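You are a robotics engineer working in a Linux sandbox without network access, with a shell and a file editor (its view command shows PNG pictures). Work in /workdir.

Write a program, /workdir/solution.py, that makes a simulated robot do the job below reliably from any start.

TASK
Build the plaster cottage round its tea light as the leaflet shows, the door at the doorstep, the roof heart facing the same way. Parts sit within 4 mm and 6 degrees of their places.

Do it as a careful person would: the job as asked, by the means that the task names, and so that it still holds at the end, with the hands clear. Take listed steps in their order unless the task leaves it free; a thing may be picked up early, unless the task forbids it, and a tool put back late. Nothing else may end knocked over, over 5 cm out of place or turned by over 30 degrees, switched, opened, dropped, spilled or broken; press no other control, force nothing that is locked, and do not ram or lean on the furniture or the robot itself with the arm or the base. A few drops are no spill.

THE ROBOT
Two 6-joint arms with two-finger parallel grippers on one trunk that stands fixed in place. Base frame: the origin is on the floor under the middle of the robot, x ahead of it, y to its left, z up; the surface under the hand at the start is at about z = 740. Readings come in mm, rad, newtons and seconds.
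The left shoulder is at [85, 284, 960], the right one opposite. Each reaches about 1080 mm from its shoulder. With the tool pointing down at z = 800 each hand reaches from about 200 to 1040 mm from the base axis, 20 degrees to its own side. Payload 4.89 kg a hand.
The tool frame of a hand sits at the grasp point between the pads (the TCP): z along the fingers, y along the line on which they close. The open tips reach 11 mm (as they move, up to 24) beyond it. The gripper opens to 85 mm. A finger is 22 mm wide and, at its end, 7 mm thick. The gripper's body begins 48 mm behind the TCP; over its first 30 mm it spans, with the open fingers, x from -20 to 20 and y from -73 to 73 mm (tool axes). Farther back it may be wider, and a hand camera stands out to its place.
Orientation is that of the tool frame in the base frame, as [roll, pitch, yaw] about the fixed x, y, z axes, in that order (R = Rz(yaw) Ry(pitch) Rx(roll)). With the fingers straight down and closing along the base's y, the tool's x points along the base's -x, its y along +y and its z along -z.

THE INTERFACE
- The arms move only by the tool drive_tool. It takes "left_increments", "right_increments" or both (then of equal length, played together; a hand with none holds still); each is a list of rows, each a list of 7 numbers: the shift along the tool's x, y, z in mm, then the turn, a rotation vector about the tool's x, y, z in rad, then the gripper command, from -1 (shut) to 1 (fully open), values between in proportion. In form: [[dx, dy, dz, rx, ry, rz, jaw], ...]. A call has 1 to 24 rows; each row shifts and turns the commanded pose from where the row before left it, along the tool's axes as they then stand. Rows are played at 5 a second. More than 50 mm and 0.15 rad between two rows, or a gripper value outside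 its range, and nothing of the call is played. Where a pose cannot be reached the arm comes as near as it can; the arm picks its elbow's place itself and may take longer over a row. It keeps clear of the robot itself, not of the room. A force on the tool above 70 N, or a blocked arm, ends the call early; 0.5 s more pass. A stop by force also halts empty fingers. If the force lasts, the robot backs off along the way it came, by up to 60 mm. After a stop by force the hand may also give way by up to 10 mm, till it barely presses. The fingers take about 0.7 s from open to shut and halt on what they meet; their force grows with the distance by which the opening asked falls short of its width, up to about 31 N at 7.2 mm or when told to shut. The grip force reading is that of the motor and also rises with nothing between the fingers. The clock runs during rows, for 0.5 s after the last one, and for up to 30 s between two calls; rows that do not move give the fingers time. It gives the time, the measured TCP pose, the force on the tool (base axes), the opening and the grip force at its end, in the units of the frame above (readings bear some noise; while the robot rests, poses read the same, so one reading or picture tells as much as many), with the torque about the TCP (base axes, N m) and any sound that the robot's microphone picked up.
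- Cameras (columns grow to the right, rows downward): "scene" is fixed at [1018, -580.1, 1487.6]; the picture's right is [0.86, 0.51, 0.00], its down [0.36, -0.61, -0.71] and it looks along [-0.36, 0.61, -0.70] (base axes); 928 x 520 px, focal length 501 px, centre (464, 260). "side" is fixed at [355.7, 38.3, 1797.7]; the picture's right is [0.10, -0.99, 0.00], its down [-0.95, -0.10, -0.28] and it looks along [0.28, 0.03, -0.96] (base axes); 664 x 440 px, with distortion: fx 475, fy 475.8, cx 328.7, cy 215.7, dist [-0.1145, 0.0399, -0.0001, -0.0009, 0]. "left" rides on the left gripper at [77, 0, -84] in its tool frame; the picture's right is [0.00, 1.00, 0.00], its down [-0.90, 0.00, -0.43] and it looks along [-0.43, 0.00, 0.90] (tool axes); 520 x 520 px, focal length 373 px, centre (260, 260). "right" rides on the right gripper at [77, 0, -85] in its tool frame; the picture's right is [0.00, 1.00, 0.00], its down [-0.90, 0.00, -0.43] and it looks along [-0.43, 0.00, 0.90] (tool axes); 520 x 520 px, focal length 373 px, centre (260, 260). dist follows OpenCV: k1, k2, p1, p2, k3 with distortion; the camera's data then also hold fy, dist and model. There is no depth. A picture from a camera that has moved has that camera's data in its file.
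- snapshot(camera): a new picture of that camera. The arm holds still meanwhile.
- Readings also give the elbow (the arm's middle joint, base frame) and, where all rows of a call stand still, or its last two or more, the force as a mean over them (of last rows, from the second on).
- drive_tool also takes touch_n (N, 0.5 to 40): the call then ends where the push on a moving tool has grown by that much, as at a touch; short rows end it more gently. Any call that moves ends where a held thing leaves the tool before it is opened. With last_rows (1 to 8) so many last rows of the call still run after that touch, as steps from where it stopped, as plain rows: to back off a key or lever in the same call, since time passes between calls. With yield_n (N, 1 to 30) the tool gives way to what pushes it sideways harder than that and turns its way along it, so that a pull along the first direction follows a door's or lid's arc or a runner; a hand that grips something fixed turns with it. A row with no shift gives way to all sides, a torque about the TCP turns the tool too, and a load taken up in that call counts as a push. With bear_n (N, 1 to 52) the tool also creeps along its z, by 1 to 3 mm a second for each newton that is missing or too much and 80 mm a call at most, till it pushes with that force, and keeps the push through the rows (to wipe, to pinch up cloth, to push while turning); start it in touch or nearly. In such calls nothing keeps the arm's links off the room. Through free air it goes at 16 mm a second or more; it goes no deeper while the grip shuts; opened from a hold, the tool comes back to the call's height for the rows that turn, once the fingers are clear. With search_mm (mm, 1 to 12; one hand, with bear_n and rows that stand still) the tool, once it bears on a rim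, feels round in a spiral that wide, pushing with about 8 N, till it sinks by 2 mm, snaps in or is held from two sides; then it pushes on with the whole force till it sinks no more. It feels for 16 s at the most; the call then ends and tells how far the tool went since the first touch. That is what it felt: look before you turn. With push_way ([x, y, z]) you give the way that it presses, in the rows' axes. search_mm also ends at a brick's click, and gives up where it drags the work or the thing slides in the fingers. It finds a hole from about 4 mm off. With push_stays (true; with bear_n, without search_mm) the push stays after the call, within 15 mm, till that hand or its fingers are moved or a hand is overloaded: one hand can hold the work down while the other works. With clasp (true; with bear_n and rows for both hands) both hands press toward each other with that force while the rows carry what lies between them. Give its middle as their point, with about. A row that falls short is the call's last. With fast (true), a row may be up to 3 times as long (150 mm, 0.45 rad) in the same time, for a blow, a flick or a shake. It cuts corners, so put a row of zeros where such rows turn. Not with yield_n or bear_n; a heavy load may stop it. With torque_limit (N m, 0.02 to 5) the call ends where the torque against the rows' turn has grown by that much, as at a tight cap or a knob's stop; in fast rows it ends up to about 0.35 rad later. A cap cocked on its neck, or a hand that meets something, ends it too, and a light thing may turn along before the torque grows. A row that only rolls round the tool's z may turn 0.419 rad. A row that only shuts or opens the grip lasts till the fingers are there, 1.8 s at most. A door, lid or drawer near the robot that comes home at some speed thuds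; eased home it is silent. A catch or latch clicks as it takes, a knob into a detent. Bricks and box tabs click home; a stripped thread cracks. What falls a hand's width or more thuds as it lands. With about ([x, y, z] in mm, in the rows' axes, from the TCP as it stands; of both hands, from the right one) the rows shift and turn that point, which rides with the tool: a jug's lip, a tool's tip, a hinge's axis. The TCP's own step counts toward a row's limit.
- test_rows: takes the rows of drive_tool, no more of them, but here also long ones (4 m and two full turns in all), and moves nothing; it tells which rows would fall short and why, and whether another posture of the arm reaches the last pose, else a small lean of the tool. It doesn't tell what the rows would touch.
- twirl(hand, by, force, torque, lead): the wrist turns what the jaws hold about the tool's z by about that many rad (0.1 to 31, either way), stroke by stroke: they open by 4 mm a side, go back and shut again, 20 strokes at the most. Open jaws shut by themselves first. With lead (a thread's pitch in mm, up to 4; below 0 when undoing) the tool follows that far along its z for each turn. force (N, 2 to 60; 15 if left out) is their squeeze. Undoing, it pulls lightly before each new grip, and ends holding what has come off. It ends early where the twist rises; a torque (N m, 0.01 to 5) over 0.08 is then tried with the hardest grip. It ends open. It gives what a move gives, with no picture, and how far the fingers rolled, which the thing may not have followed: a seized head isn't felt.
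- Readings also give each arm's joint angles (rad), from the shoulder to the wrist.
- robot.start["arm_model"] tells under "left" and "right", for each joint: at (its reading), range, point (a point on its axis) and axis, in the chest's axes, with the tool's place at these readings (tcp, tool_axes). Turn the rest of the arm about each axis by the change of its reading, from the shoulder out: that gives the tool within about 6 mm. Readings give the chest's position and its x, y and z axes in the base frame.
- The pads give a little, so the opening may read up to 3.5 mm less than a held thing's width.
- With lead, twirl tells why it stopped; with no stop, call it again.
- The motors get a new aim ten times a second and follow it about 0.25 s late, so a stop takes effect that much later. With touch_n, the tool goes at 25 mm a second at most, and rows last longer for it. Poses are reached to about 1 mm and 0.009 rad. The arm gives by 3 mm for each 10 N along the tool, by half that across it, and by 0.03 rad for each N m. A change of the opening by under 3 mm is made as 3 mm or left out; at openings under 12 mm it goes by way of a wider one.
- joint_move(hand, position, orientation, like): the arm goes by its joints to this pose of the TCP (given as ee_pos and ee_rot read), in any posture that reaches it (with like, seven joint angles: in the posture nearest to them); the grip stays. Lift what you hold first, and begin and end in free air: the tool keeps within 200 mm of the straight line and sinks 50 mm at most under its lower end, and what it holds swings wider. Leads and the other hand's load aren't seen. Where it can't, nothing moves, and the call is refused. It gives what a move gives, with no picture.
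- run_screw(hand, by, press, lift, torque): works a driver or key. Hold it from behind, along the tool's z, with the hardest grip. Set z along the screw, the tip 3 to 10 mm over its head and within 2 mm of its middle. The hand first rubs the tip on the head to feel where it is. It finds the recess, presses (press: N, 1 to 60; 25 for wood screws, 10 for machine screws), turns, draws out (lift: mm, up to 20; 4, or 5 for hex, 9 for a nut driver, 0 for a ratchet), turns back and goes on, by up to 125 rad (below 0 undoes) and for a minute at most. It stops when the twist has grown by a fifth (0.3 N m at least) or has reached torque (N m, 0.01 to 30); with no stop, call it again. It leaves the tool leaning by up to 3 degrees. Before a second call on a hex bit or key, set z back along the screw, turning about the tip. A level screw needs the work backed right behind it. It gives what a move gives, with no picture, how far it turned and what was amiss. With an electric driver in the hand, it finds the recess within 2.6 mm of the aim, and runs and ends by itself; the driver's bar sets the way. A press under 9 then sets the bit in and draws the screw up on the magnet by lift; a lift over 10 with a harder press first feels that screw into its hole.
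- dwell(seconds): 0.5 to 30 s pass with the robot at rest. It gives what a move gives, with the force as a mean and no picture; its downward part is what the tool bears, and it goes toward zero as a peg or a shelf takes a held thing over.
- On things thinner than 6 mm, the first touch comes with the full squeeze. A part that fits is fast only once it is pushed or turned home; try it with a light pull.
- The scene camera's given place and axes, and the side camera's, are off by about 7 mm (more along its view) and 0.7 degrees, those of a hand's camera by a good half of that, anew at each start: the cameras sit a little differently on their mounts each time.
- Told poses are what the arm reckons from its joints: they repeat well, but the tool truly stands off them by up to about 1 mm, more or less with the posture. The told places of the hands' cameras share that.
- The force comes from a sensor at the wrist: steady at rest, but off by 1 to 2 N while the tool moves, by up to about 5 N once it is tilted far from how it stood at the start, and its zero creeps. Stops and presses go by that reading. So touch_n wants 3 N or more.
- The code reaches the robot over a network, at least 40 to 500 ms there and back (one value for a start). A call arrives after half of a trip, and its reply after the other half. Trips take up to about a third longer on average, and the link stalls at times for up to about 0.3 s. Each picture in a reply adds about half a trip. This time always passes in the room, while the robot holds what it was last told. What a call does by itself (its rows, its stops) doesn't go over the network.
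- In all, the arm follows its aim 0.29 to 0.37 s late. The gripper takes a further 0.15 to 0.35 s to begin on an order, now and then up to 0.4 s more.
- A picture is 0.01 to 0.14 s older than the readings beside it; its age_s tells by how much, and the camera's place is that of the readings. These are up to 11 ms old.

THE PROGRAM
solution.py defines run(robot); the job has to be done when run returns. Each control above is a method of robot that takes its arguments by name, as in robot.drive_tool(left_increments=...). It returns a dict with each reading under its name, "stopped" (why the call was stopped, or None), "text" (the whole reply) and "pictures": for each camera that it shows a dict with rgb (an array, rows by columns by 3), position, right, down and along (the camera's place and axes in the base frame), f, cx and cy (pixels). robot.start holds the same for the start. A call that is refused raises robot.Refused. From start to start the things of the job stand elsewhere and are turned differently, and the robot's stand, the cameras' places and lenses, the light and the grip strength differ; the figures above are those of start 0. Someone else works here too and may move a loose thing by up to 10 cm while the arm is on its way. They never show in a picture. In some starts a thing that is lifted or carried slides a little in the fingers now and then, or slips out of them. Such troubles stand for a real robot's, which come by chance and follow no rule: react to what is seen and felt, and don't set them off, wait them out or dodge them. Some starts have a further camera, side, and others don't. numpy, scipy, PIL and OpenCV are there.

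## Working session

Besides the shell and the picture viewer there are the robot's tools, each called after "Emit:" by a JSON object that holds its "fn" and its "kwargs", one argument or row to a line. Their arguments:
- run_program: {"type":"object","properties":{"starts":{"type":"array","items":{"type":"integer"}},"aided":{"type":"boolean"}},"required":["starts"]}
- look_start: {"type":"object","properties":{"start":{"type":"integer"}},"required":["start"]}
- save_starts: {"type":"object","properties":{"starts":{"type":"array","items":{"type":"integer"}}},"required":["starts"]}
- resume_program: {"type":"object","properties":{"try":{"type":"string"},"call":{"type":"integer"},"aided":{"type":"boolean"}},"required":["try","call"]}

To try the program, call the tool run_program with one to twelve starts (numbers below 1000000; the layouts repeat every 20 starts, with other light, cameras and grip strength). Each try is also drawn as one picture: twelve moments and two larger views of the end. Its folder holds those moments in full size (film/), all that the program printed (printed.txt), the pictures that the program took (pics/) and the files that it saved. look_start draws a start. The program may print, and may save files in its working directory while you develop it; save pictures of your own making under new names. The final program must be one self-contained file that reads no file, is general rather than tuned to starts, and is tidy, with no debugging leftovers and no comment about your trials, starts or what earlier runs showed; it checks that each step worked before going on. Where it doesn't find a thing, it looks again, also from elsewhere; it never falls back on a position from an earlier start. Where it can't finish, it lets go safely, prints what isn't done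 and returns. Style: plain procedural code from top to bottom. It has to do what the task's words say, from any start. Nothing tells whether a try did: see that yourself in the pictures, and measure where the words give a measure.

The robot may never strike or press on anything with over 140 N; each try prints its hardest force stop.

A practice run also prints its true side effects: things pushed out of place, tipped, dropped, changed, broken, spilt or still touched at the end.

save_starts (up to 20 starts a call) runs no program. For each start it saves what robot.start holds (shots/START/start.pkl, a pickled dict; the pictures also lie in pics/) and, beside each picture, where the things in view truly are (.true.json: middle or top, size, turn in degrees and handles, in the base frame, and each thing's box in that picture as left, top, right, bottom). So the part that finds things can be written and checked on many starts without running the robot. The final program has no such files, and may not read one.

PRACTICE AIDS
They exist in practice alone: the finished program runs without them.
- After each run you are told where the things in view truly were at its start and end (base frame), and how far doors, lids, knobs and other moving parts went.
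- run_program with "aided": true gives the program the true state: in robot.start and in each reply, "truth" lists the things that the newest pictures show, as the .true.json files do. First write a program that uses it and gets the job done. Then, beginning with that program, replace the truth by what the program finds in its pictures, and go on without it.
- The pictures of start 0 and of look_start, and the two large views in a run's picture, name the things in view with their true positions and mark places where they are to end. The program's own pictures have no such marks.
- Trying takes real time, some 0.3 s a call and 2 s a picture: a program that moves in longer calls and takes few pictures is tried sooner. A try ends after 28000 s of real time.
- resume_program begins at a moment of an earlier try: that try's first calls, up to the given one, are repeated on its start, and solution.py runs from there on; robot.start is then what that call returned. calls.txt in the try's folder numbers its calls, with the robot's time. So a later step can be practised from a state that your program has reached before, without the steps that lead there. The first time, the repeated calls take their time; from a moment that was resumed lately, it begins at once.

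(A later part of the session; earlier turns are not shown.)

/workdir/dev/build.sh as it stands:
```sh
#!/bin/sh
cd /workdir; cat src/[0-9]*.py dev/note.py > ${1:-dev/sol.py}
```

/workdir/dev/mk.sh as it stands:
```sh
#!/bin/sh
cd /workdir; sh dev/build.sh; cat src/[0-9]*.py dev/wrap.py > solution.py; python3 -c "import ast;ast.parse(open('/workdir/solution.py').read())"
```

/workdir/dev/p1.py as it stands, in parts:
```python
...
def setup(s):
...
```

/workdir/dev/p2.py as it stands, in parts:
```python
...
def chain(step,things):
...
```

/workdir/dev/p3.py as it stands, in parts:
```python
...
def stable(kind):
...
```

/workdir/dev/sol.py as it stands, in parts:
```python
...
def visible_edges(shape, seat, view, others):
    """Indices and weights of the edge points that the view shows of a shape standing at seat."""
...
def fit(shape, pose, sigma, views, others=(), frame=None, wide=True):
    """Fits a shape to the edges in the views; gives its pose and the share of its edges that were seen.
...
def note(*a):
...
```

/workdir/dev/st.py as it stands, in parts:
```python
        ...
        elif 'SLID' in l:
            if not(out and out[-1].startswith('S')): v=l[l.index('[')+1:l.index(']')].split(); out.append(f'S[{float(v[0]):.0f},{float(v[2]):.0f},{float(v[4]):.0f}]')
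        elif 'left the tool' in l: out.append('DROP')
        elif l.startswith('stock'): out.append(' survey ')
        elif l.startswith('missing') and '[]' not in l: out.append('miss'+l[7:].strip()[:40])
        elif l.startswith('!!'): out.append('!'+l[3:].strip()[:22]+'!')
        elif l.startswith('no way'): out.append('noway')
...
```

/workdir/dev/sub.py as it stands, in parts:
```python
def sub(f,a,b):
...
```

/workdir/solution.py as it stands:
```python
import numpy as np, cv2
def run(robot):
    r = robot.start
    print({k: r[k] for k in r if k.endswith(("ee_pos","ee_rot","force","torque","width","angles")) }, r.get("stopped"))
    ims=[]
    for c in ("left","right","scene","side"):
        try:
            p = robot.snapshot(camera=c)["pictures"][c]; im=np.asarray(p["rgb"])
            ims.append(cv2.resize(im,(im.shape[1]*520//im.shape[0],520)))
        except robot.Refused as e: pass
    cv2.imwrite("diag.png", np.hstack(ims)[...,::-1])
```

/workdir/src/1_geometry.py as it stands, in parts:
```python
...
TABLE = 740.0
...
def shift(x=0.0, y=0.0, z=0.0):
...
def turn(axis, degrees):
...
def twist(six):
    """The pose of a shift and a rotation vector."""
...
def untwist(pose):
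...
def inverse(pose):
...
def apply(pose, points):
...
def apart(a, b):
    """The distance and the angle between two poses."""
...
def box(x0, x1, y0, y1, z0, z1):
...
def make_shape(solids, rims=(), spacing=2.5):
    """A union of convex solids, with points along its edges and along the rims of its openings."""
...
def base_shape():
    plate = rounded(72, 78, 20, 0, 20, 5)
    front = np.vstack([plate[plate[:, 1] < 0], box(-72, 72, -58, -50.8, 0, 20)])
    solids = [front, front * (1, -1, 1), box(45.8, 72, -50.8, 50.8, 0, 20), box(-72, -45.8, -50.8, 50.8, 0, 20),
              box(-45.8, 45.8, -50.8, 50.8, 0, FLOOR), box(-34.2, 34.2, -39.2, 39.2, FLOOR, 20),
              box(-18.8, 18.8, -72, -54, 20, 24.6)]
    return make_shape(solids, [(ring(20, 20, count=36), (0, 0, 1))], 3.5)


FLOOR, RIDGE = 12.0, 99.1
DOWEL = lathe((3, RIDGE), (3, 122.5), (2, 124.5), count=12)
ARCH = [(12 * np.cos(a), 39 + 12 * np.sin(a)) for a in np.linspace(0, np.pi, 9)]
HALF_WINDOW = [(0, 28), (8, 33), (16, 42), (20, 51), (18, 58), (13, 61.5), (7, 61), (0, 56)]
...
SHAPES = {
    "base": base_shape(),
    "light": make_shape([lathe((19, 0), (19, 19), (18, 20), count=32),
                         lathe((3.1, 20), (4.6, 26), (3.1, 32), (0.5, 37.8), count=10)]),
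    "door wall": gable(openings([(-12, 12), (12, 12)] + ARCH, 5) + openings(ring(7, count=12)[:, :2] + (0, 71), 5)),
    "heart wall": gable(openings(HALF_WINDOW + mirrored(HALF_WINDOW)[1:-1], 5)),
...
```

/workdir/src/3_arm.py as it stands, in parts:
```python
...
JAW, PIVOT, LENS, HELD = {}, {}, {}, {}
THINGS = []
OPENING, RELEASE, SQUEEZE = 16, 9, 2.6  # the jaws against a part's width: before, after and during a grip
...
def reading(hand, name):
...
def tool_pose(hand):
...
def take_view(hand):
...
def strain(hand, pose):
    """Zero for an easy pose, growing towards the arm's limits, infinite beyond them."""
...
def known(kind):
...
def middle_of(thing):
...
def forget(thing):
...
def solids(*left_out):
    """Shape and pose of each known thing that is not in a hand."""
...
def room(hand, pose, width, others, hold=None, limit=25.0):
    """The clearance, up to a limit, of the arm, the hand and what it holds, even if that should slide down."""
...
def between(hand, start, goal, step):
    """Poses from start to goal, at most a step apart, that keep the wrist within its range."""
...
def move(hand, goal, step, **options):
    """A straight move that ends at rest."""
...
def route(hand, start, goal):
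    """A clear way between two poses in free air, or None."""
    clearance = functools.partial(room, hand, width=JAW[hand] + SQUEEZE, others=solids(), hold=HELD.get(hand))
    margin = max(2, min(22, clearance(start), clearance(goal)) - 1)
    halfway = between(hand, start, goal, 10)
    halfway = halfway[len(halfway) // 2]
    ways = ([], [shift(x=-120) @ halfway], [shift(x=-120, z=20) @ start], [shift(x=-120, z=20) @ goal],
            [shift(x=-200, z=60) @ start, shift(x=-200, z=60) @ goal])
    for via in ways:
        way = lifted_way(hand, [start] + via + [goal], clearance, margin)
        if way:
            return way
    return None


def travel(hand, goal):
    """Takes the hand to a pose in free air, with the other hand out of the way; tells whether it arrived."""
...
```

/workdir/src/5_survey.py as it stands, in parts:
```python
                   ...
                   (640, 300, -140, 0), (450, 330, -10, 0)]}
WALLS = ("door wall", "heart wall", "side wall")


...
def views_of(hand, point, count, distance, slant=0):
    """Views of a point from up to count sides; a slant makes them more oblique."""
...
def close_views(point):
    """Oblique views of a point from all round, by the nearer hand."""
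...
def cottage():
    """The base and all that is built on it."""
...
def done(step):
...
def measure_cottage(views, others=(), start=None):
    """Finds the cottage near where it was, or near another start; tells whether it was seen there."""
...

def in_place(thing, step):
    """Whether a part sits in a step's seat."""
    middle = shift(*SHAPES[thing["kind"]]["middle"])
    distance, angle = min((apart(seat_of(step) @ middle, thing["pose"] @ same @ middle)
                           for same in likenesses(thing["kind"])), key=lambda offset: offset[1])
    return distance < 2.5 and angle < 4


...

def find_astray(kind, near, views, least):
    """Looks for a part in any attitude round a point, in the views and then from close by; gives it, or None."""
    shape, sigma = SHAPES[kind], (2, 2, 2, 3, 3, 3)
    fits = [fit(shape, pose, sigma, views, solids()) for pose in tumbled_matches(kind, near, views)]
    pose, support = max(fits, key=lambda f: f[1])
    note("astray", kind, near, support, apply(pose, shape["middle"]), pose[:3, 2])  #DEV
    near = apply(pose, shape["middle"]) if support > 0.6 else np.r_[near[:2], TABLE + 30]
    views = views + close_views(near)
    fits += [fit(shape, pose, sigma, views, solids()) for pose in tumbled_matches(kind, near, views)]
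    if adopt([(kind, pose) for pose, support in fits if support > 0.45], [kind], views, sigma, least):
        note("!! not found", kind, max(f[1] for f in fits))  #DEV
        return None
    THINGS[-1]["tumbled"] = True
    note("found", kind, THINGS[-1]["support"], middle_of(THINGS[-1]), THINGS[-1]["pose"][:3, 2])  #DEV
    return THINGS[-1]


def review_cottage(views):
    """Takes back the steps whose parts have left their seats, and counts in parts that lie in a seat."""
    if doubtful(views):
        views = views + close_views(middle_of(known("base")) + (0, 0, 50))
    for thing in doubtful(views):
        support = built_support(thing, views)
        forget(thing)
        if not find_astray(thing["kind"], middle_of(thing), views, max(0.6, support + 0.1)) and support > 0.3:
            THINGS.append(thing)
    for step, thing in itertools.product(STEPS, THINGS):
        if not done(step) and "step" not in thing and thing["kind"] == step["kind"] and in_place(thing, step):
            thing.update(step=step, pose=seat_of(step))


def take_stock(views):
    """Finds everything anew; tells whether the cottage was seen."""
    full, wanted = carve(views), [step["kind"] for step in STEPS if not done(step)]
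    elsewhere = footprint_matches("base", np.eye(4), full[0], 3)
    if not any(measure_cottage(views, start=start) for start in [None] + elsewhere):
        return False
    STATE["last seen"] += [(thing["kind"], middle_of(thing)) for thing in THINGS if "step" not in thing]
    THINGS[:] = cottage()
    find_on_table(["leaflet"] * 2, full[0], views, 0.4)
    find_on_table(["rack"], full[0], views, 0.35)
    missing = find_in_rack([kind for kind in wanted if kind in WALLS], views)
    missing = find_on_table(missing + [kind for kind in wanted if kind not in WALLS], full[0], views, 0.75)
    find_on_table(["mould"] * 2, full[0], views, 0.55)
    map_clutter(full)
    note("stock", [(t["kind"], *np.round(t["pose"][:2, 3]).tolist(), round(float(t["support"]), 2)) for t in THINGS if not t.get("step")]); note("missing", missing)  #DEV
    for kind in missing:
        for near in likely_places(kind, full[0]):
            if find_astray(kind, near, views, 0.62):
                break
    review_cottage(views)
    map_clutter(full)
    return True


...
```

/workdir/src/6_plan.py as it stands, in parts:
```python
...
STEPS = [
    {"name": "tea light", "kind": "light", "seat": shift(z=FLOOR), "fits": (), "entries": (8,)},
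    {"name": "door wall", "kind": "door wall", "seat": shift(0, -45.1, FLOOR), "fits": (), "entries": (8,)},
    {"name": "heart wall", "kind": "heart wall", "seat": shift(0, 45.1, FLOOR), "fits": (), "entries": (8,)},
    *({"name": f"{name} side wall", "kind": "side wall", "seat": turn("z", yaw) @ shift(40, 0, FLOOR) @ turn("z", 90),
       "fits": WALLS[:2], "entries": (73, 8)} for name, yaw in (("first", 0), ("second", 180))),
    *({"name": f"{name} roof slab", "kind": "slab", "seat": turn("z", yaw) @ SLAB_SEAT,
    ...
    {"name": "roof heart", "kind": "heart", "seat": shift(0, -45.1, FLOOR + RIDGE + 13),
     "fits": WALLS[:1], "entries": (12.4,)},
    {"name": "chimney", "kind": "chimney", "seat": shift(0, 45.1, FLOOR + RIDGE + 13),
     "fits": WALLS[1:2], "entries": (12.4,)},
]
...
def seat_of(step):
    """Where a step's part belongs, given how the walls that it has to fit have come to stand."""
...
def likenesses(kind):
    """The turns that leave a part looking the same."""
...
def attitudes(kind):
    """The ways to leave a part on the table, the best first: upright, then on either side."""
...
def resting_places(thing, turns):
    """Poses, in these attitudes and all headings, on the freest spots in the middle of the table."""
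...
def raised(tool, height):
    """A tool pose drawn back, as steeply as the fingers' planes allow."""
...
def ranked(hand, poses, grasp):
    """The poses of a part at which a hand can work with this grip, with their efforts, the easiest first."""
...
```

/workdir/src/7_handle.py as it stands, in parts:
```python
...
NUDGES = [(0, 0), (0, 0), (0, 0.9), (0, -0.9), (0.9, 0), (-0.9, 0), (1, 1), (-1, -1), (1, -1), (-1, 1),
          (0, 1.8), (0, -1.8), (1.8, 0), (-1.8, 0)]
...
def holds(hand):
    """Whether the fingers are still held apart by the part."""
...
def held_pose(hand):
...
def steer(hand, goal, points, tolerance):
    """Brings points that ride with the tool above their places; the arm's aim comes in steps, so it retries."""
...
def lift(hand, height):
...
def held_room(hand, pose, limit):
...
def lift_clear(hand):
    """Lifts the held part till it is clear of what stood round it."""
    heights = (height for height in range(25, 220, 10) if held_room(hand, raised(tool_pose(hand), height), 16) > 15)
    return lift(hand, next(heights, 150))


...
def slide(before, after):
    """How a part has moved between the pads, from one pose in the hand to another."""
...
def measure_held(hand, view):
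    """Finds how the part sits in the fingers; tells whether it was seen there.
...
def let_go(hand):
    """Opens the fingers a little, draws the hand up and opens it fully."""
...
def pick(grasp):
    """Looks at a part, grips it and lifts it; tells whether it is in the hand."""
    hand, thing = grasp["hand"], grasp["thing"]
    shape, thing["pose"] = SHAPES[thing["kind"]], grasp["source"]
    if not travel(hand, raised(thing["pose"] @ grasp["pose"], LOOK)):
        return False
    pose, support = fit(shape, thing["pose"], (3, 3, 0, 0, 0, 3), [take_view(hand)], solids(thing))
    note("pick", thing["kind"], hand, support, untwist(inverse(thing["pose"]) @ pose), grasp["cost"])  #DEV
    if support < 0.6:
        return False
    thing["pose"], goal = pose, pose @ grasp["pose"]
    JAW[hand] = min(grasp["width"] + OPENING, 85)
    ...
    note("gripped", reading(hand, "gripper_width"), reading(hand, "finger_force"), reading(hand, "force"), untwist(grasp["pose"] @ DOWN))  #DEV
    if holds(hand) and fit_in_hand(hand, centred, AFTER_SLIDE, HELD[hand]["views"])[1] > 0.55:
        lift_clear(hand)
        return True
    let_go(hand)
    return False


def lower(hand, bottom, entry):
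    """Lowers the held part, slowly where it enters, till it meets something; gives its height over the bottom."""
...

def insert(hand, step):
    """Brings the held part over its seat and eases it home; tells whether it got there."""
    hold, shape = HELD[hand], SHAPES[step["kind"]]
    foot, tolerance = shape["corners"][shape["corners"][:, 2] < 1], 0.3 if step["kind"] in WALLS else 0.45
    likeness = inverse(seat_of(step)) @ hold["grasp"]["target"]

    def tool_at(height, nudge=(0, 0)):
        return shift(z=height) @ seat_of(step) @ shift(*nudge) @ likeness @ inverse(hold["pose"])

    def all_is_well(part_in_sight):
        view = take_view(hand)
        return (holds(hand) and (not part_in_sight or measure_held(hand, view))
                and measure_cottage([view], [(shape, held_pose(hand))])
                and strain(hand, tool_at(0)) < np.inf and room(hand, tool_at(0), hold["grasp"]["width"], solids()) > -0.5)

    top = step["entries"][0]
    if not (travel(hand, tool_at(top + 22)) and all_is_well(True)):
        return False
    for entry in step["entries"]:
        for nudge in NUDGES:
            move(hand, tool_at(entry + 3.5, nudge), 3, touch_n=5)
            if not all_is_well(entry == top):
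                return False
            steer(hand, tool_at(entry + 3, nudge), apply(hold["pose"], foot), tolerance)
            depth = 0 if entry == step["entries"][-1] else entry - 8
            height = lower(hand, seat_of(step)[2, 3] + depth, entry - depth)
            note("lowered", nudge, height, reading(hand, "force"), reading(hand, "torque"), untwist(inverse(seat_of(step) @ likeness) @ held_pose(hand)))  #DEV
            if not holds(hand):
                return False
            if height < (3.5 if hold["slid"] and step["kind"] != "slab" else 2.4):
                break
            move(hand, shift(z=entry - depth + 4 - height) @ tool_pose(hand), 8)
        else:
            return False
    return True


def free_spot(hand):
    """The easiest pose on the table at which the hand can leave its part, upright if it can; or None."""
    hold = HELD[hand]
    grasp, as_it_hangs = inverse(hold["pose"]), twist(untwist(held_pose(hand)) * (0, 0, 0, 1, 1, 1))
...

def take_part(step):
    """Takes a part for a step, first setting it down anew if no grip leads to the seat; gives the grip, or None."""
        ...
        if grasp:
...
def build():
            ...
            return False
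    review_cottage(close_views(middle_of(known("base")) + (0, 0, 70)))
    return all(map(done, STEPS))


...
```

View /workdir/dev/m.png

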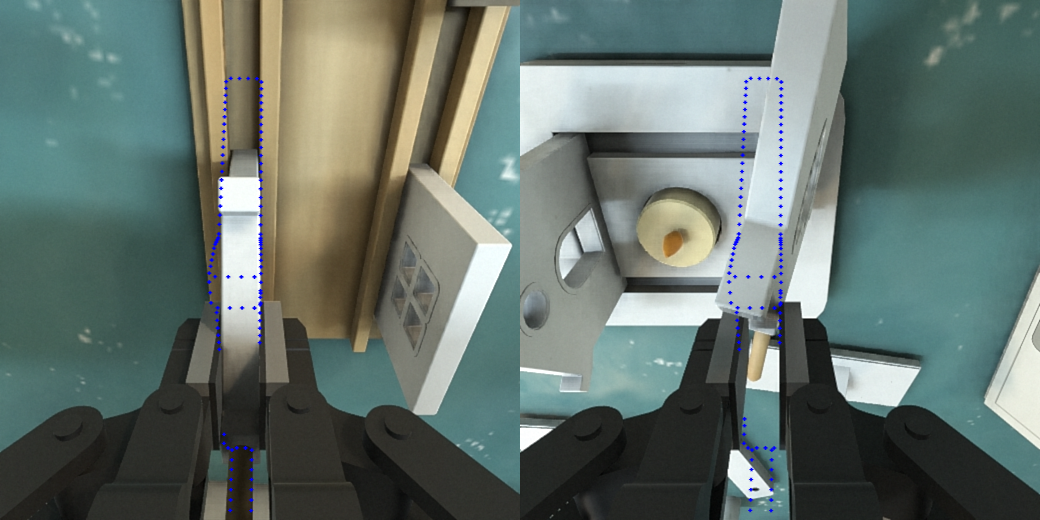

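```bash
cd /workdir/dev && python3 - <<'EOF'
from sub import sub
s=open('../src/7_handle.py').read()
a=s.index('def insert('); b=s.index('def take_part')
s=s[:a]+'''def insert(hand, step):
    """Brings the held part over its seat and eases it home; tells whether it got there."""
    hold, kind, shape = HELD[hand], step["kind"], HELD[hand]["shape"]
    foot, tolerance = shape["corners"][shape["corners"][:, 2] < 1], 0.3 if kind in WALLS else 0.45
    likeness = inverse(seat_of(step)) @ hold["grasp"]["target"]
    entries = step["entries"]
    if kind in GABLES and any(thing["kind"] == "side wall" for thing in cottage()):
        entries = (67,) + entries

    def tool_at(height, nudge=(0, 0)):
        return shift(z=height) @ seat_of(step) @ shift(*nudge) @ likeness @ inverse(hold["pose"])

    def all_is_well(part_in_sight):
        view = take_view(hand)
        if not holds(hand) or part_in_sight and not measure_held(hand, view):
            return False
        if kind in WALLS and np.any(np.abs(slide(inverse(hold["grasp"]["pose"]), hold["pose"])) > (9, 9, 9, 6, 6, 6)):
            return False
        return (measure_cottage([view], [(shape, view["tool"] @ hold["pose"])]) and strain(hand, tool_at(0)) < np.inf
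                and room(hand, tool_at(0), hold["grasp"]["width"], solids()) > -0.5)

    if not (travel(hand, tool_at(entries[0] + 22 + hold["sag"])) and all_is_well(True)):
        return False
    for entry in entries:
        for nudge in NUDGES:
            move(hand, tool_at(entry + 3.5, nudge), 3, touch_n=5)
            if not all_is_well(entry == entries[0] or kind in GABLES):
                return False
            steer(hand, tool_at(entry + 3, nudge), apply(hold["pose"], foot), tolerance)
            depth = 0 if entry == entries[-1] else entry - 8
            height = lower(hand, seat_of(step)[2, 3] + depth, entry - depth)
            note("lowered", nudge, height, reading(hand, "force"), reading(hand, "torque"), untwist(inverse(seat_of(step) @ likeness) @ held_pose(hand)))  #DEV
            if not holds(hand):
                return False
            if height < 2.4:
                break
            move(hand, shift(z=entry - depth + 4 - height) @ tool_pose(hand), 8)
        else:
            return False
    return True


def free_spot(hand):
    """The easiest pose on the table at which the hand can leave its part, upright if it can; or None."""
    hold = HELD[hand]
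    grasp, as_it_hangs = inverse(hold["pose"]), twist(untwist(held_pose(hand)) * (0, 0, 0, 1, 1, 1))
    for turns in attitudes(hold["thing"]["kind"]) + [[as_it_hangs]]:
        for _, spot in ranked(hand, resting_places(hold["thing"], turns), grasp):
            if room(hand, spot @ grasp, hold["grasp"]["width"] + RELEASE, solids(), limit=1) > -0.5:
                return spot
    return None


def set_down(hand):
    """Leaves the held part on a free spot; tells whether it met the table as expected."""
    hold, spot = HELD[hand], None
    for _ in range(2):
        if holds(hand) and lift_clear(hand) and not measure_held(hand, take_view(hand)):
            hold["sag"] = 90
        if holds(hand) and lift_clear(hand):
            spot = free_spot(hand)
            if spot is not None and not travel(hand, shift(z=22 + hold["sag"]) @ spot @ inverse(hold["pose"])):
                spot = None
    if holds(hand):
        move(hand, shift(z=TABLE - tool_pose(hand)[2, 3]) @ tool_pose(hand), 1.2, touch_n=4)
    landed = holds(hand) and spot is not None and apart(held_pose(hand), spot)[0] < 6
    note("set down", landed, spot is not None and untwist(inverse(spot) @ held_pose(hand)), reading(hand, "force"))  #DEV
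    let_go(hand)
    if landed:
        hold["thing"]["pose"] = spot
    return landed


# ---------------------------------------------------------------- the job

def inspect(hand, thing, step):
    """Looks from three sides whether a part that was let go sits in its seat and has left the others in theirs."""
    shape, views = SHAPES[thing["kind"]], [take_view(hand)] + views_of(hand, middle_of(thing), 2, 150, 15)
    if not measure_cottage(views, [(shape, thing["pose"])]):
        return False
    seat = seat_of(step)
    pose, support = fit(shape, seat, (1.5, 1.5, 0, 0, 0, 2), views, solids(thing), seat @ shift(*shape["middle"]))
    note("inspect", step["name"], support, untwist(inverse(seat) @ pose))  #DEV
    thing.update(step=step, pose=pose if support > 0.6 and in_place(pose, step) else seat)
    return not doubtful(views)


'''+s[b:]
open('../src/7_handle.py','w').write(s)
sub('7_handle.py','''    """Lifts the held part till it is clear of what stood round it."""
    heights = (height for height in range(25, 220, 10) if held_room(hand, raised(tool_pose(hand), height), 16) > 15)
    return lift(hand, next(heights, 150))
''','''    """Lifts the held part till it is clear of what stands round it; tells whether it is still held."""
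    heights = (height for height in range(0, 220, 10) if held_room(hand, raised(tool_pose(hand), height), 16) > 15)
    lift(hand, next(heights, 150))
    return holds(hand)
''')
sub('7_handle.py','''[1] > 0.55:
        lift_clear(hand)
        return True
''','''[1] > 0.55 and lift_clear(hand):
        return True
''')
sub('7_handle.py','''    review_cottage(close_views(middle_of(known("base")) + (0, 0, 70)))
    return all(map(done, STEPS))
''','''    return not doubtful(cottage_views())
''')
sub('3_arm.py','''    halfway = between(hand, start, goal, 10)
''','''    if clearance(goal) < 0.5:
        return None
    halfway = between(hand, start, goal, 10)
''')
sub('5_survey.py','''WALLS = ("door wall", "heart wall", "side wall")
''','''GABLES = ("door wall", "heart wall")
WALLS = GABLES + ("side wall",)
''')
s=open('../src/6_plan.py').read().replace('WALLS[:2]','GABLES').replace('WALLS[:1]','GABLES[:1]').replace('WALLS[1:2]','GABLES[1:]'); open('../src/6_plan.py','w').write(s)
sub('1_geometry.py','''              box(-18.8, 18.8, -72, -54, 20, 24.6)]
''','''              DOORSTEP]
''')
sub('1_geometry.py','''FLOOR, RIDGE = 12.0, 99.1
''','''FLOOR, RIDGE = 12.0, 99.1
DOORSTEP = box(-18.8, 18.8, -72, -54, 20, 24.6)
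''')
sub('1_geometry.py','''    "base": base_shape(),
''','''    "base": base_shape(),
    "doorstep": make_shape([DOORSTEP]),
''')
s=open('../src/5_survey.py').read()
a=s.index('def in_place('); b=s.index('def find_astray')
s=s[:a]+'''def cottage_views():
    return close_views(apply(known("base")["pose"], (0, 0, 20 + 5 * len(cottage()))))


def find_doorstep(views):
    """Turns the cottage round if its doorstep is at the other end; tells whether the doorstep was seen."""
    base = known("base")
    here, there = (fit(SHAPES["doorstep"], base["pose"] @ turn("z", yaw), (0.5, 0.5, 0, 0, 0, 0.3), views,
                       solids(base), wide=False)[1] for yaw in (0, 180))
    note("doorstep", here, there)  #DEV
    if there > here:
        about = base["pose"] @ turn("z", 180) @ inverse(base["pose"])
        for thing in cottage():
            thing["pose"] = about @ thing["pose"]
    return abs(here - there) > 0.15


def in_place(pose, step):
    """Whether a part at this pose sits in a step's seat."""
    middle = shift(*SHAPES[step["kind"]]["middle"])
    distance, angle = min((apart(seat_of(step) @ middle, pose @ same @ middle)
                           for same in likenesses(step["kind"])), key=lambda offset: offset[1])
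    return distance < 2.5 and angle < 3.5


def doubtful(views):
    """The built-in parts that the views show away from their seats or not at all, each with its support there."""
    doubts = []
    for thing in cottage()[1:]:
        shape, others = SHAPES[thing["kind"]], solids(thing)
        if sum(visible_edges(shape, thing["pose"], view, others)[1].sum() for view in views) > 40:
            _, seated = fit(shape, thing["pose"], (0.7, 0.7, 0.3, 0.5, 0.5, 0.7), views, others, wide=False)
            pose, loose = fit(shape, thing["pose"], (2, 2, 2, 3, 3, 3), views, others)
            note("built", thing["kind"], seated, loose, untwist(inverse(thing["pose"]) @ pose))  #DEV
            if seated < 0.4 and loose < 0.6 or loose > seated + 0.08 and not in_place(pose, thing["step"]):
                note("!! doubt", thing["kind"], seated, loose)  #DEV
                doubts.append((thing, seated))
    return doubts


'''+s[b:]
a=s.index('def review_cottage('); b=s.index('def take_stock')
s=s[:a]+'''def review_cottage(views):
    """Takes back the steps whose parts have left their seats, and counts in parts that lie in a seat."""
    for thing, support in doubtful(views):
        forget(thing)
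        if not find_astray(thing["kind"], middle_of(thing), views, max(0.6, support + 0.08)) and support > 0.35:
            THINGS.append(thing)
    for step, thing in itertools.product(STEPS, THINGS):
        if not done(step) and "step" not in thing and thing["kind"] == step["kind"] and in_place(thing["pose"], step):
            thing.update(step=step, pose=seat_of(step))


'''+s[b:]
open('../src/5_survey.py','w').write(s)
sub('5_survey.py','''    for kind in missing:
        for near''','''    near_views = cottage_views()
    if not (measure_cottage(views + near_views) and find_doorstep(near_views)):
        return False
    for kind in missing:
        for near''')
sub('5_survey.py','''            if find_astray(kind, near, views, 0.62):
                break
    review_cottage(views)
''','''            if find_astray(kind, near, views + near_views, 0.62):
                break
    review_cottage(views + near_views)
''')
EOF
sh build.sh; cat > p4.py <<'EOF'
from p3 import *
r=np.random.default_rng(0)
k=int(sys.argv[1]); step=STEPS[k]; kind=step['kind']
setup(3); THINGS[:]=[t for t in THINGS if t['kind'] in ('base',kind,'leaflet')]; th=known(kind)
for n,T in stable(kind):
    if n[2]<-0.99: continue
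    res=[]
    for yaw in range(0,360,60):
        p=turn('z',yaw)@T@shift(*-SHAPES[kind]['middle']); th['pose']=shift(600,-150,TABLE-apply(p,SHAPES[kind]['corners'])[:,2].min())@p
        o=chain(step,[th])[0]; res.append(o if len(sys.argv)>2 else ('NONE' if 'NONE' in o else 'LOOP' if 'LOOP' in o else str(o.count('R['))))
    print(kind,n.round(2),' | '.join(res),flush=True)
EOF
export OMP_NUM_THREADS=1; (for k in 1 3 5; do timeout 250 python3 p4.py $k; done > o1.txt 2>&1 &  for k in 7 8 9; do timeout 250 python3 p4.py $k; done > o2.txt 2>&1; wait); cat o1.txt o2.txt | cut -c1-200
```

```text
door wall [-0. -1.  0.] 1 | 1 | 1 | 1 | 1 | 1
side wall [-1. -0. -0.] 1 | 1 | 1 | 1 | 1 | 1
side wall [ 0. -1.  0.] 1 | 1 | 1 | 1 | 1 | 1
side wall [-0. -0.  1.] 2 | 2 | 2 | 2 | 2 | 2
slab [-1. -0. -0.] 1 | 1 | 1 | 1 | 1 | 1
slab [-0.48 -0.    0.88] NONE | NONE | NONE | NONE | NONE | NONE
slab [ 0.71 -0.    0.71] NONE | NONE | NONE | NONE | NONE | NONE
beam [-1.  0.  0.] NONE | NONE | NONE | NONE | NONE | NONE
beam [ 0. -1.  0.] 1 | 1 | 1 | 1 | 1 | 1
beam [-0. -0.  1.] 0 | 0 | 0 | 0 | 0 | 0
heart [-0.99 -0.   -0.16] 1 | 1 | 1 | 1 | 1 | 1
heart [ 0.   -0.99  0.12] 2 | 2 | 2 | 2 | 2 | 2
heart [-0. -0.  1.] NONE | NONE | NONE | NONE | NONE | NONE
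chimney [-0.99 -0.13 -0.04] 1 | 1 | 1 | 1 | 1 | 1
chimney [ 0. -0.  1.] 2 | 2 | 2 | 2 | 2 | 2
```

```bash
cd /workdir && python3 - <<'EOF'
s=open('dev/st.py').read()
s=s.replace("v=l[l.index('[')+1:l.index(']')].split(); out.append(f'S[{float(v[0]):.0f},{float(v[2]):.0f},{float(v[4]):.0f}]')","v=l[l.index('[')+1:l.index(']')].split(); out.append(f'S[{float(v[0]):.0f},{float(v[2]):.0f},{float(v[4]):.0f}]')\n        elif l.startswith('second look'): out.append('2')\n        elif l.startswith('set down'): out.append(' down'+l.split()[2][0])\n        elif l.startswith('found'): out.append(' found')\n        elif l.startswith('doorstep'): out.append('ds'+'/'.join(l.split()[1:]))")
open('dev/st.py','w').write(s)
EOF
sh dev/mk.sh && echo ok
```

```text
ok
```

Emit:
{"fn": "run_program", "kwargs": {
  "starts": [5,7,9,18,24,25,29,38],
  "aided": true
}}

```text
start 5: the program ran to its end; ended at 1147 s after 454 calls; force stops 0; side effects: none; picture: runs/024_start5/film.png
truly, at the start (base frame, mm): cottage base middle [719.0, 97.0, 752.0], turned -90.0 degrees; battery tea light middle [865.0, 120.0, 759.0], turned -168.0 degrees; cottage heart wall middle [695.0, 396.0, 810.0], turned -83.0 degrees; cottage door wall middle [712.0, 266.0, 810.0], turned -83.0 degrees; cottage side wall middle [626.0, 387.0, 780.0], turned -83.0 degrees; cottage side wall middle [643.0, 257.0, 780.0], turned -83.0 degrees; cottage roof slab middle [806.0, -36.0, 754.0], turned -101.0 degrees; cottage roof slab middle [605.0, -125.0, 754.0], turned -95.0 degrees; cottage ridge beam middle [730.0, -161.0, 746.0], turned 21.0 degrees; cottage chimney middle [717.0, -257.0, 756.0], turned 80.0 degrees; cottage roof heart middle [869.0, -112.0, 764.0], turned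 158.0 degrees; wall rack middle [669.0, 327.0, 749.0], turned -83.0 degrees; pink mould half middle [669.0, -367.0, 750.0], turned -87.0 degrees
truly, at the end (base frame, mm): cottage base middle [719.0, 97.0, 752.0], turned -90.0 degrees; battery tea light middle [718.0, 97.0, 771.0], turned -167.0 degrees; cottage heart wall middle [764.0, 98.0, 814.0], turned 90.0 degrees; cottage door wall middle [673.0, 98.0, 814.0], turned -90.0 degrees; cottage side wall middle [719.0, 137.0, 784.0], turned -180.0 degrees; cottage side wall middle [719.0, 57.0, 784.0], turned 0.0 degrees; cottage roof slab middle [718.0, 132.0, 838.0], turned 90.0 degrees; cottage roof slab middle [719.0, 64.0, 838.0], turned -90.0 degrees; cottage ridge beam middle [719.0, 98.0, 858.0], turned 90.0 degrees; cottage chimney middle [764.0, 98.0, 880.0], turned 109.0 degrees; cottage roof heart middle [674.0, 98.0, 888.0], turned -90.0 degrees
The cottage is built.

start 7: the program ran to its end; ended at 918 s after 361 calls; force stops 0; side effects: none; picture: runs/024_start7/film.png
truly, at the start (base frame, mm): cottage base middle [542.0, 93.0, 752.0], turned -90.0 degrees; battery tea light middle [896.0, -160.0, 759.0], turned -161.0 degrees; cottage heart wall middle [636.0, 389.0, 810.0], turned -80.0 degrees; cottage door wall middle [658.0, 259.0, 810.0], turned -80.0 degrees; cottage side wall middle [567.0, 377.0, 780.0], turned -80.0 degrees; cottage side wall middle [589.0, 247.0, 780.0], turned -80.0 degrees; cottage roof slab middle [526.0, -85.0, 754.0], turned 8.0 degrees; cottage roof slab middle [711.0, -49.0, 754.0], turned -8.0 degrees; cottage ridge beam middle [664.0, -213.0, 746.0], turned -101.0 degrees; cottage chimney middle [668.0, 101.0, 756.0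], turned 178.0 degrees; cottage roof heart middle [721.0, -146.0, 764.0], turned -22.0 degrees; wall rack middle [612.0, 318.0, 749.0], turned -80.0 degrees; cottage leaflet middle [927.0, 132.0, 873.0], turned -88.0 degrees; pink mould half middle [569.0, -367.0, 750.0], turned -87.0 degrees; blue mould half middle [669.0, -367.0, 749.0], turned -87.0 degrees
truly, at the end (base frame, mm): cottage base middle [542.0, 93.0, 752.0], turned -90.0 degrees; battery tea light middle [541.0, 93.0, 771.0], turned -146.0 degrees; cottage heart wall middle [587.0, 93.0, 814.0], turned 89.0 degrees; cottage door wall middle [497.0, 94.0, 814.0], turned -90.0 degrees; cottage side wall middle [541.0, 133.0, 784.0], turned 180.0 degrees; cottage side wall middle [542.0, 53.0, 784.0], turned 0.0 degrees; cottage roof slab middle [542.0, 127.0, 838.0], turned 90.0 degrees; cottage roof slab middle [542.0, 59.0, 838.0], turned -90.0 degrees; cottage ridge beam middle [542.0, 93.0, 858.0], turned -91.0 degrees; cottage chimney middle [587.0, 93.0, 880.0], turned -173.0 degrees; cottage roof heart middle [497.0, 93.0, 888.0], turned 89.0 degrees; pink mould half middle [569.0, -367.0, 750.0], turned -87.0 degrees; wall rack middle [612.0, 318.0, 749.0], turned -80.0 degrees
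The cottage is built.

start 9: the program ran to its end; ended at 874 s after 378 calls; force stops 0; side effects: none; picture: runs/024_start9/film.png
truly, at the start (base frame, mm): cottage base middle [586.0, 12.0, 752.0], turned -146.0 degrees; battery tea light middle [765.0, -136.0, 759.0], turned 139.0 degrees; cottage heart wall middle [648.0, 388.0, 810.0], turned -80.0 degrees; cottage door wall middle [671.0, 258.0, 810.0], turned -80.0 degrees; cottage side wall middle [579.0, 376.0, 780.0], turned -80.0 degrees; cottage side wall middle [602.0, 246.0, 780.0], turned -80.0 degrees; cottage roof slab middle [784.0, 196.0, 754.0], turned 153.0 degrees; cottage roof slab middle [492.0, -172.0, 754.0], turned 68.0 degrees; cottage ridge beam middle [752.0, -231.0, 746.0], turned 106.0 degrees; cottage chimney middle [751.0, 84.0, 756.0], turned 52.0 degrees; cottage roof heart middle [922.0, -292.0, 764.0], turned -157.0 degrees; wall rack middle [625.0, 317.0, 749.0], turned -80.0 degrees; pink mould half middle [619.0, -417.0, 750.0], turned -87.0 degrees
truly, at the end (base frame, mm): cottage base middle [586.0, 12.0, 752.0], turned -146.0 degrees; battery tea light middle [586.0, 12.0, 771.0], turned 158.0 degrees; cottage heart wall middle [612.0, -25.0, 814.0], turned -145.0 degrees; cottage door wall middle [561.0, 49.0, 814.0], turned 35.0 degrees; cottage side wall middle [620.0, 35.0, 784.0], turned 124.0 degrees; cottage side wall middle [553.0, -10.0, 784.0], turned -56.0 degrees; cottage roof slab middle [559.0, -8.0, 838.0], turned -145.0 degrees; cottage roof slab middle [615.0, 31.0, 838.0], turned 35.0 degrees; cottage ridge beam middle [587.0, 13.0, 858.0], turned 35.0 degrees; cottage chimney middle [612.0, -26.0, 880.0], turned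 42.0 degrees; cottage roof heart middle [561.0, 49.0, 888.0], turned -146.0 degrees; pink mould half middle [619.0, -417.0, 750.0], turned -87.0 degrees
The cottage is built.

start 18: the program ran to its end; ended at 1060 s after 405 calls; force stops 0; side effects: none; picture: runs/024_start18/film.png
truly, at the start (base frame, mm): cottage base middle [602.0, 51.0, 752.0], turned -89.0 degrees; battery tea light middle [727.0, -16.0, 759.0], turned -7.0 degrees; cottage heart wall middle [674.0, 362.0, 810.0], turned -74.0 degrees; cottage door wall middle [710.0, 235.0, 810.0], turned -74.0 degrees; cottage side wall middle [606.0, 343.0, 780.0], turned -74.0 degrees; cottage side wall middle [642.0, 216.0, 780.0], turned -74.0 degrees; cottage roof slab middle [599.0, -67.0, 754.0], turned 96.0 degrees; cottage roof slab middle [584.0, -192.0, 754.0], turned 94.0 degrees; cottage ridge beam middle [591.0, -281.0, 746.0], turned 70.0 degrees; cottage chimney middle [750.0, -79.0, 756.0], turned -153.0 degrees; cottage roof heart middle [872.0, -115.0, 764.0], turned 71.0 degrees; wall rack middle [658.0, 289.0, 749.0], turned -74.0 degrees; pink mould half middle [569.0, -417.0, 750.0], turned -87.0 degrees; blue mould half middle [669.0, -417.0, 749.0], turned -87.0 degrees; cottage leaflet middle [900.0, 185.0, 873.0], turned -84.0 degrees
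truly, at the end (base frame, mm): cottage base middle [602.0, 51.0, 752.0], turned -89.0 degrees; battery tea light middle [601.0, 52.0, 771.0], turned -7.0 degrees; cottage heart wall middle [648.0, 52.0, 814.0], turned -89.0 degrees; cottage door wall middle [557.0, 50.0, 814.0], turned -89.0 degrees; cottage side wall middle [601.0, 91.0, 784.0], turned 1.0 degrees; cottage side wall middle [603.0, 12.0, 784.0], turned 1.0 degrees; cottage roof slab middle [602.0, 85.0, 838.0], turned 91.0 degrees; cottage roof slab middle [603.0, 17.0, 838.0], turned -89.0 degrees; cottage ridge beam middle [602.0, 52.0, 858.0], turned 91.0 degrees; cottage chimney middle [647.0, 52.0, 880.0], turned -137.0 degrees; cottage roof heart middle [557.0, 50.0, 888.0], turned 91.0 degrees; pink mould half middle [569.0, -417.0, 750.0], turned -87.0 degrees
The cottage is built.

start 24: the program ran to its end; ended at 937 s after 401 calls; force stops 0; side effects: none; picture: runs/024_start24/film.png
truly, at the start (base frame, mm): cottage base middle [663.0, 58.0, 752.0], turned 122.0 degrees; battery tea light middle [774.0, -187.0, 759.0], turned -163.0 degrees; cottage heart wall middle [671.0, 366.0, 810.0], turned -117.0 degrees; cottage door wall middle [611.0, 249.0, 810.0], turned -117.0 degrees; cottage side wall middle [609.0, 398.0, 780.0], turned -117.0 degrees; cottage side wall middle [548.0, 281.0, 780.0], turned -117.0 degrees; cottage roof slab middle [508.0, -264.0, 754.0], turned 103.0 degrees; cottage roof slab middle [696.0, -89.0, 754.0], turned 93.0 degrees; cottage ridge beam middle [888.0, -254.0, 746.0], turned -59.0 degrees; cottage chimney middle [626.0, -186.0, 756.0], turned -157.0 degrees; cottage roof heart middle [699.0, -264.0, 764.0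], turned 47.0 degrees; wall rack middle [610.0, 324.0, 749.0], turned -117.0 degrees; pink mould half middle [619.0, -417.0, 750.0], turned -87.0 degrees; cottage leaflet middle [953.0, 138.0, 873.0], turned -83.0 degrees; blue mould half middle [719.0, -417.0, 749.0], turned -87.0 degrees
truly, at the end (base frame, mm): cottage base middle [663.0, 58.0, 752.0], turned 122.0 degrees; battery tea light middle [663.0, 58.0, 771.0], turned -136.0 degrees; cottage heart wall middle [625.0, 34.0, 814.0], turned 122.0 degrees; cottage door wall middle [701.0, 83.0, 814.0], turned 122.0 degrees; cottage side wall middle [641.0, 92.0, 784.0], turned -147.0 degrees; cottage side wall middle [685.0, 24.0, 784.0], turned -148.0 degrees; cottage roof slab middle [681.0, 30.0, 838.0], turned -57.0 degrees; cottage roof slab middle [645.0, 87.0, 838.0], turned 122.0 degrees; cottage ridge beam middle [663.0, 58.0, 858.0], turned -58.0 degrees; cottage chimney middle [625.0, 34.0, 881.0], turned -140.0 degrees; cottage roof heart middle [701.0, 83.0, 888.0], turned -58.0 degrees; pink mould half middle [619.0, -417.0, 750.0], turned -87.0 degrees; wall rack middle [610.0, 324.0, 749.0], turned -117.0 degrees
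The cottage is built.

start 25: the program ran to its end; ended at 842 s after 357 calls; force stops 0; side effects: none; picture: runs/024_start25/film.png
truly, at the start (base frame, mm): cottage base middle [719.0, 97.0, 752.0], turned -90.0 degrees; battery tea light middle [865.0, 120.0, 759.0], turned -168.0 degrees; cottage heart wall middle [695.0, 396.0, 810.0], turned -83.0 degrees; cottage door wall middle [712.0, 266.0, 810.0], turned -83.0 degrees; cottage side wall middle [626.0, 387.0, 780.0], turned -83.0 degrees; cottage side wall middle [643.0, 257.0, 780.0], turned -83.0 degrees; cottage roof slab middle [806.0, -36.0, 754.0], turned -101.0 degrees; cottage roof slab middle [605.0, -125.0, 754.0], turned -95.0 degrees; cottage ridge beam middle [730.0, -161.0, 746.0], turned 21.0 degrees; cottage chimney middle [717.0, -257.0, 756.0], turned 80.0 degrees; cottage roof heart middle [869.0, -112.0, 764.0], turned 158.0 degrees; pink mould half middle [669.0, -367.0, 750.0], turned -87.0 degrees; blue mould half middle [769.0, -367.0, 749.0], turned -87.0 degrees; wall rack middle [669.0, 327.0, 749.0], turned -83.0 degrees; clamp base middle [694.0, -573.0, 774.0], turned -90.0 degrees; clamp bar middle [824.0, -573.0, 756.0], turned -90.0 degrees
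truly, at the end (base frame, mm): cottage base middle [719.0, 98.0, 752.0], turned -90.0 degrees; battery tea light middle [718.0, 98.0, 771.0], turned -169.0 degrees; cottage heart wall middle [764.0, 98.0, 814.0], turned 90.0 degrees; cottage door wall middle [674.0, 98.0, 814.0], turned -90.0 degrees; cottage side wall middle [720.0, 137.0, 784.0], turned 180.0 degrees; cottage side wall middle [719.0, 57.0, 784.0], turned 0.0 degrees; cottage roof slab middle [719.0, 132.0, 838.0], turned 90.0 degrees; cottage roof slab middle [720.0, 64.0, 838.0], turned -90.0 degrees; cottage ridge beam middle [719.0, 98.0, 858.0], turned 90.0 degrees; cottage chimney middle [764.0, 98.0, 880.0], turned 109.0 degrees; cottage roof heart middle [675.0, 98.0, 888.0], turned -90.0 degrees
The cottage is built.

start 29: the program ran to its end; ended at 1088 s after 470 calls; force stops 0; side effects: none; picture: runs/024_start29/film.png
truly, at the start (base frame, mm): cottage base middle [586.0, 12.0, 752.0], turned -146.0 degrees; battery tea light middle [765.0, -136.0, 759.0], turned 139.0 degrees; cottage heart wall middle [648.0, 388.0, 810.0], turned -80.0 degrees; cottage door wall middle [671.0, 258.0, 810.0], turned -80.0 degrees; cottage side wall middle [579.0, 376.0, 780.0], turned -80.0 degrees; cottage side wall middle [602.0, 246.0, 780.0], turned -80.0 degrees; cottage roof slab middle [784.0, 196.0, 754.0], turned 153.0 degrees; cottage roof slab middle [492.0, -172.0, 754.0], turned 68.0 degrees; cottage ridge beam middle [752.0, -231.0, 746.0], turned 106.0 degrees; cottage chimney middle [751.0, 84.0, 756.0], turned 52.0 degrees; cottage roof heart middle [922.0, -292.0, 764.0], turned -157.0 degrees; pink mould half middle [619.0, -417.0, 750.0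], turned -87.0 degrees; blue mould half middle [719.0, -417.0, 749.0], turned -87.0 degrees; wall rack middle [625.0, 317.0, 749.0], turned -80.0 degrees
truly, at the end (base frame, mm): cottage base middle [586.0, 12.0, 752.0], turned -146.0 degrees; battery tea light middle [586.0, 12.0, 771.0], turned 158.0 degrees; cottage heart wall middle [612.0, -26.0, 814.0], turned -146.0 degrees; cottage door wall middle [561.0, 49.0, 814.0], turned 34.0 degrees; cottage side wall middle [619.0, 35.0, 784.0], turned 124.0 degrees; cottage side wall middle [553.0, -11.0, 784.0], turned -56.0 degrees; cottage roof slab middle [558.0, -8.0, 838.0], turned -146.0 degrees; cottage roof slab middle [614.0, 31.0, 838.0], turned 34.0 degrees; cottage ridge beam middle [586.0, 12.0, 858.0], turned 34.0 degrees; cottage chimney middle [612.0, -26.0, 880.0], turned 42.0 degrees; cottage roof heart middle [561.0, 49.0, 888.0], turned -145.0 degrees; pink mould half middle [619.0, -417.0, 750.0], turned -87.0 degrees
The cottage is built.

start 38: the program ran to its end; ended at 929 s after 378 calls; force stops 0; side effects: none; picture: runs/024_start38/film.png
truly, at the start (base frame, mm): cottage base middle [602.0, 51.0, 752.0], turned -89.0 degrees; battery tea light middle [727.0, -16.0, 759.0], turned -7.0 degrees; cottage heart wall middle [674.0, 362.0, 810.0], turned -74.0 degrees; cottage door wall middle [710.0, 235.0, 810.0], turned -74.0 degrees; cottage side wall middle [606.0, 343.0, 780.0], turned -74.0 degrees; cottage side wall middle [642.0, 216.0, 780.0], turned -74.0 degrees; cottage roof slab middle [599.0, -67.0, 754.0], turned 96.0 degrees; cottage roof slab middle [584.0, -192.0, 754.0], turned 94.0 degrees; cottage ridge beam middle [591.0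, -281.0, 746.0], turned 70.0 degrees; cottage chimney middle [750.0, -79.0, 756.0], turned -153.0 degrees; cottage roof heart middle [872.0, -115.0, 764.0], turned 71.0 degrees; wall rack middle [658.0, 289.0, 749.0], turned -74.0 degrees; pink mould half middle [569.0, -417.0, 750.0], turned -87.0 degrees; cottage leaflet middle [900.0, 185.0, 873.0], turned -84.0 degrees; blue mould half middle [669.0, -417.0, 749.0], turned -87.0 degrees
truly, at the end (base frame, mm): cottage base middle [602.0, 51.0, 752.0], turned -89.0 degrees; battery tea light middle [601.0, 51.0, 771.0], turned -7.0 degrees; cottage heart wall middle [647.0, 53.0, 814.0], turned -89.0 degrees; cottage door wall middle [556.0, 51.0, 814.0], turned -89.0 degrees; cottage side wall middle [602.0, 91.0, 784.0], turned 1.0 degrees; cottage side wall middle [602.0, 11.0, 784.0], turned 1.0 degrees; cottage roof slab middle [601.0, 86.0, 838.0], turned 91.0 degrees; cottage roof slab middle [603.0, 18.0, 838.0], turned -89.0 degrees; cottage ridge beam middle [601.0, 52.0, 858.0], turned 91.0 degrees; cottage chimney middle [647.0, 53.0, 880.0], turned -137.0 degrees; cottage roof heart middle [556.0, 51.0, 888.0], turned 91.0 degrees; pink mould half middle [569.0, -417.0, 750.0], turned -87.0 degrees
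The cottage is built.
```

```bash
cd /workdir; python3 dev/st.py 024 420; python3 - <<'EOF'
import glob,re,numpy as np,collections
D=collections.defaultdict(list)
for f in glob.glob('/workdir/runs/024*/log.txt'):
    for l in open(f):
        m=re.match(r'built (.*) (\S+) (\S+) \[(.*)\]',l)
        if m: v=np.array(m.group(4).split(),float); D[m.group(1)].append((float(m.group(2)),float(m.group(3))-float(m.group(2)),np.linalg.norm(v[3:5] if m.group(1) in('light','chimney') else v[3:])))
for k,v in D.items():
    v=np.array(v); print(k,len(v),'seated',np.percentile(v[:,0],[0,5,50]).round(2),'gain',np.percentile(v[:,1],[50,95,100]).round(2),'angle',np.percentile(v[:,2],[50,95,100]).round(1))
EOF
```

```text
5  survey ds0.85/0.31|tl:.|dw:.|hw:2S[-0,2,3]2S[0,9,9]!insert failed 10.0 [76!S[0,9,9] downT survey ds0.92/0.3|hw:(6).|fsw:2..|ssw:..|frs:.|srs:.|rb:2S[0,5,-1].|rh:22S[1,-2,-1].|c:. t=1146.6
7  survey ds0.86/0.21|tl:.|dw:.|hw:.|fsw:2S[0,5,-0]..|ssw:2S[-0,4,1]..|frs:.|srs:.|rb:.|rh:.|c:DROP. t=918.3
9  survey ds0.72/0.23|tl:.|dw:2S[0,3,2].|hw:.|fsw:..|ssw:..|frs:2.|srs:.|rb:.|rh:.|c:. t=874.3
18  survey ds0.89/0.24|tl:.|dw:.|hw:.|fsw:..|ssw:2S[0,4,0]..|frs:DROP survey ds0.93/0.13|frs:.|srs:.|rb:.|rh:.|c:. t=1059.4
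24  survey ds0.87/0.28|tl:.|dw:.|hw:2S[-0,2,4].|fsw:..|ssw:..|frs: survey ds0.9/0.12|frs:.|srs:.|rb:.|rh:.|c:. t=937.3
25  survey ds0.31/0.87|tl:.|dw:.|hw:.|fsw:..|ssw:..|frs:.|srs:.|rb:2.|rh:2.|c:. t=842.3
29  survey ds0.75/0.24|tl:.|dw:.|hw:2S[0,2,4].|fsw:..|ssw:DROP survey ds0.81/0.14|ssw:..|frs:DROP survey ds0.88/0.2|frs:.|srs:.|rb:.|rh:2.|c:. t=1088.3
38  survey ds0.89/0.23|tl:.|dw:.|hw:.|fsw:..|ssw:2S[1,3,0]2S[1,6,0]..|frs:2S[-0,4,1].|srs:.|rb:2S[0,4,-1].|rh:.|c:. t=928.8
light 55 seated [0.81 0.85 0.92] gain [0.   0.01 0.02] angle [0.6 1.4 1.8]
door wall 85 seated [0.75 0.86 0.94] gain [0.   0.01 0.04] angle [0.2 0.7 1.3]
heart wall 76 seated [0.74 0.83 0.92] gain [0.   0.01 0.03] angle [0.2 0.5 1.1]
side wall 62 seated [0.82 0.83 0.92] gain [0.   0.02 0.06] angle [0.6 1.4 1.9]
slab 88 seated [0.77 0.85 0.93] gain [0.   0.01 0.02] angle [0.3 0.7 0.8]
beam 32 seated [0.78 0.8  0.92] gain [0.   0.04 0.07] angle [0.4 3.1 4.7]
heart 24 seated [0.79 0.83 0.92] gain [0.   0.01 0.01] angle [0.3 0.6 0.7]
chimney 16 seated [0.79 0.8  0.86] gain [0.   0.02 0.03] angle [0.3 1.  1. ]
```

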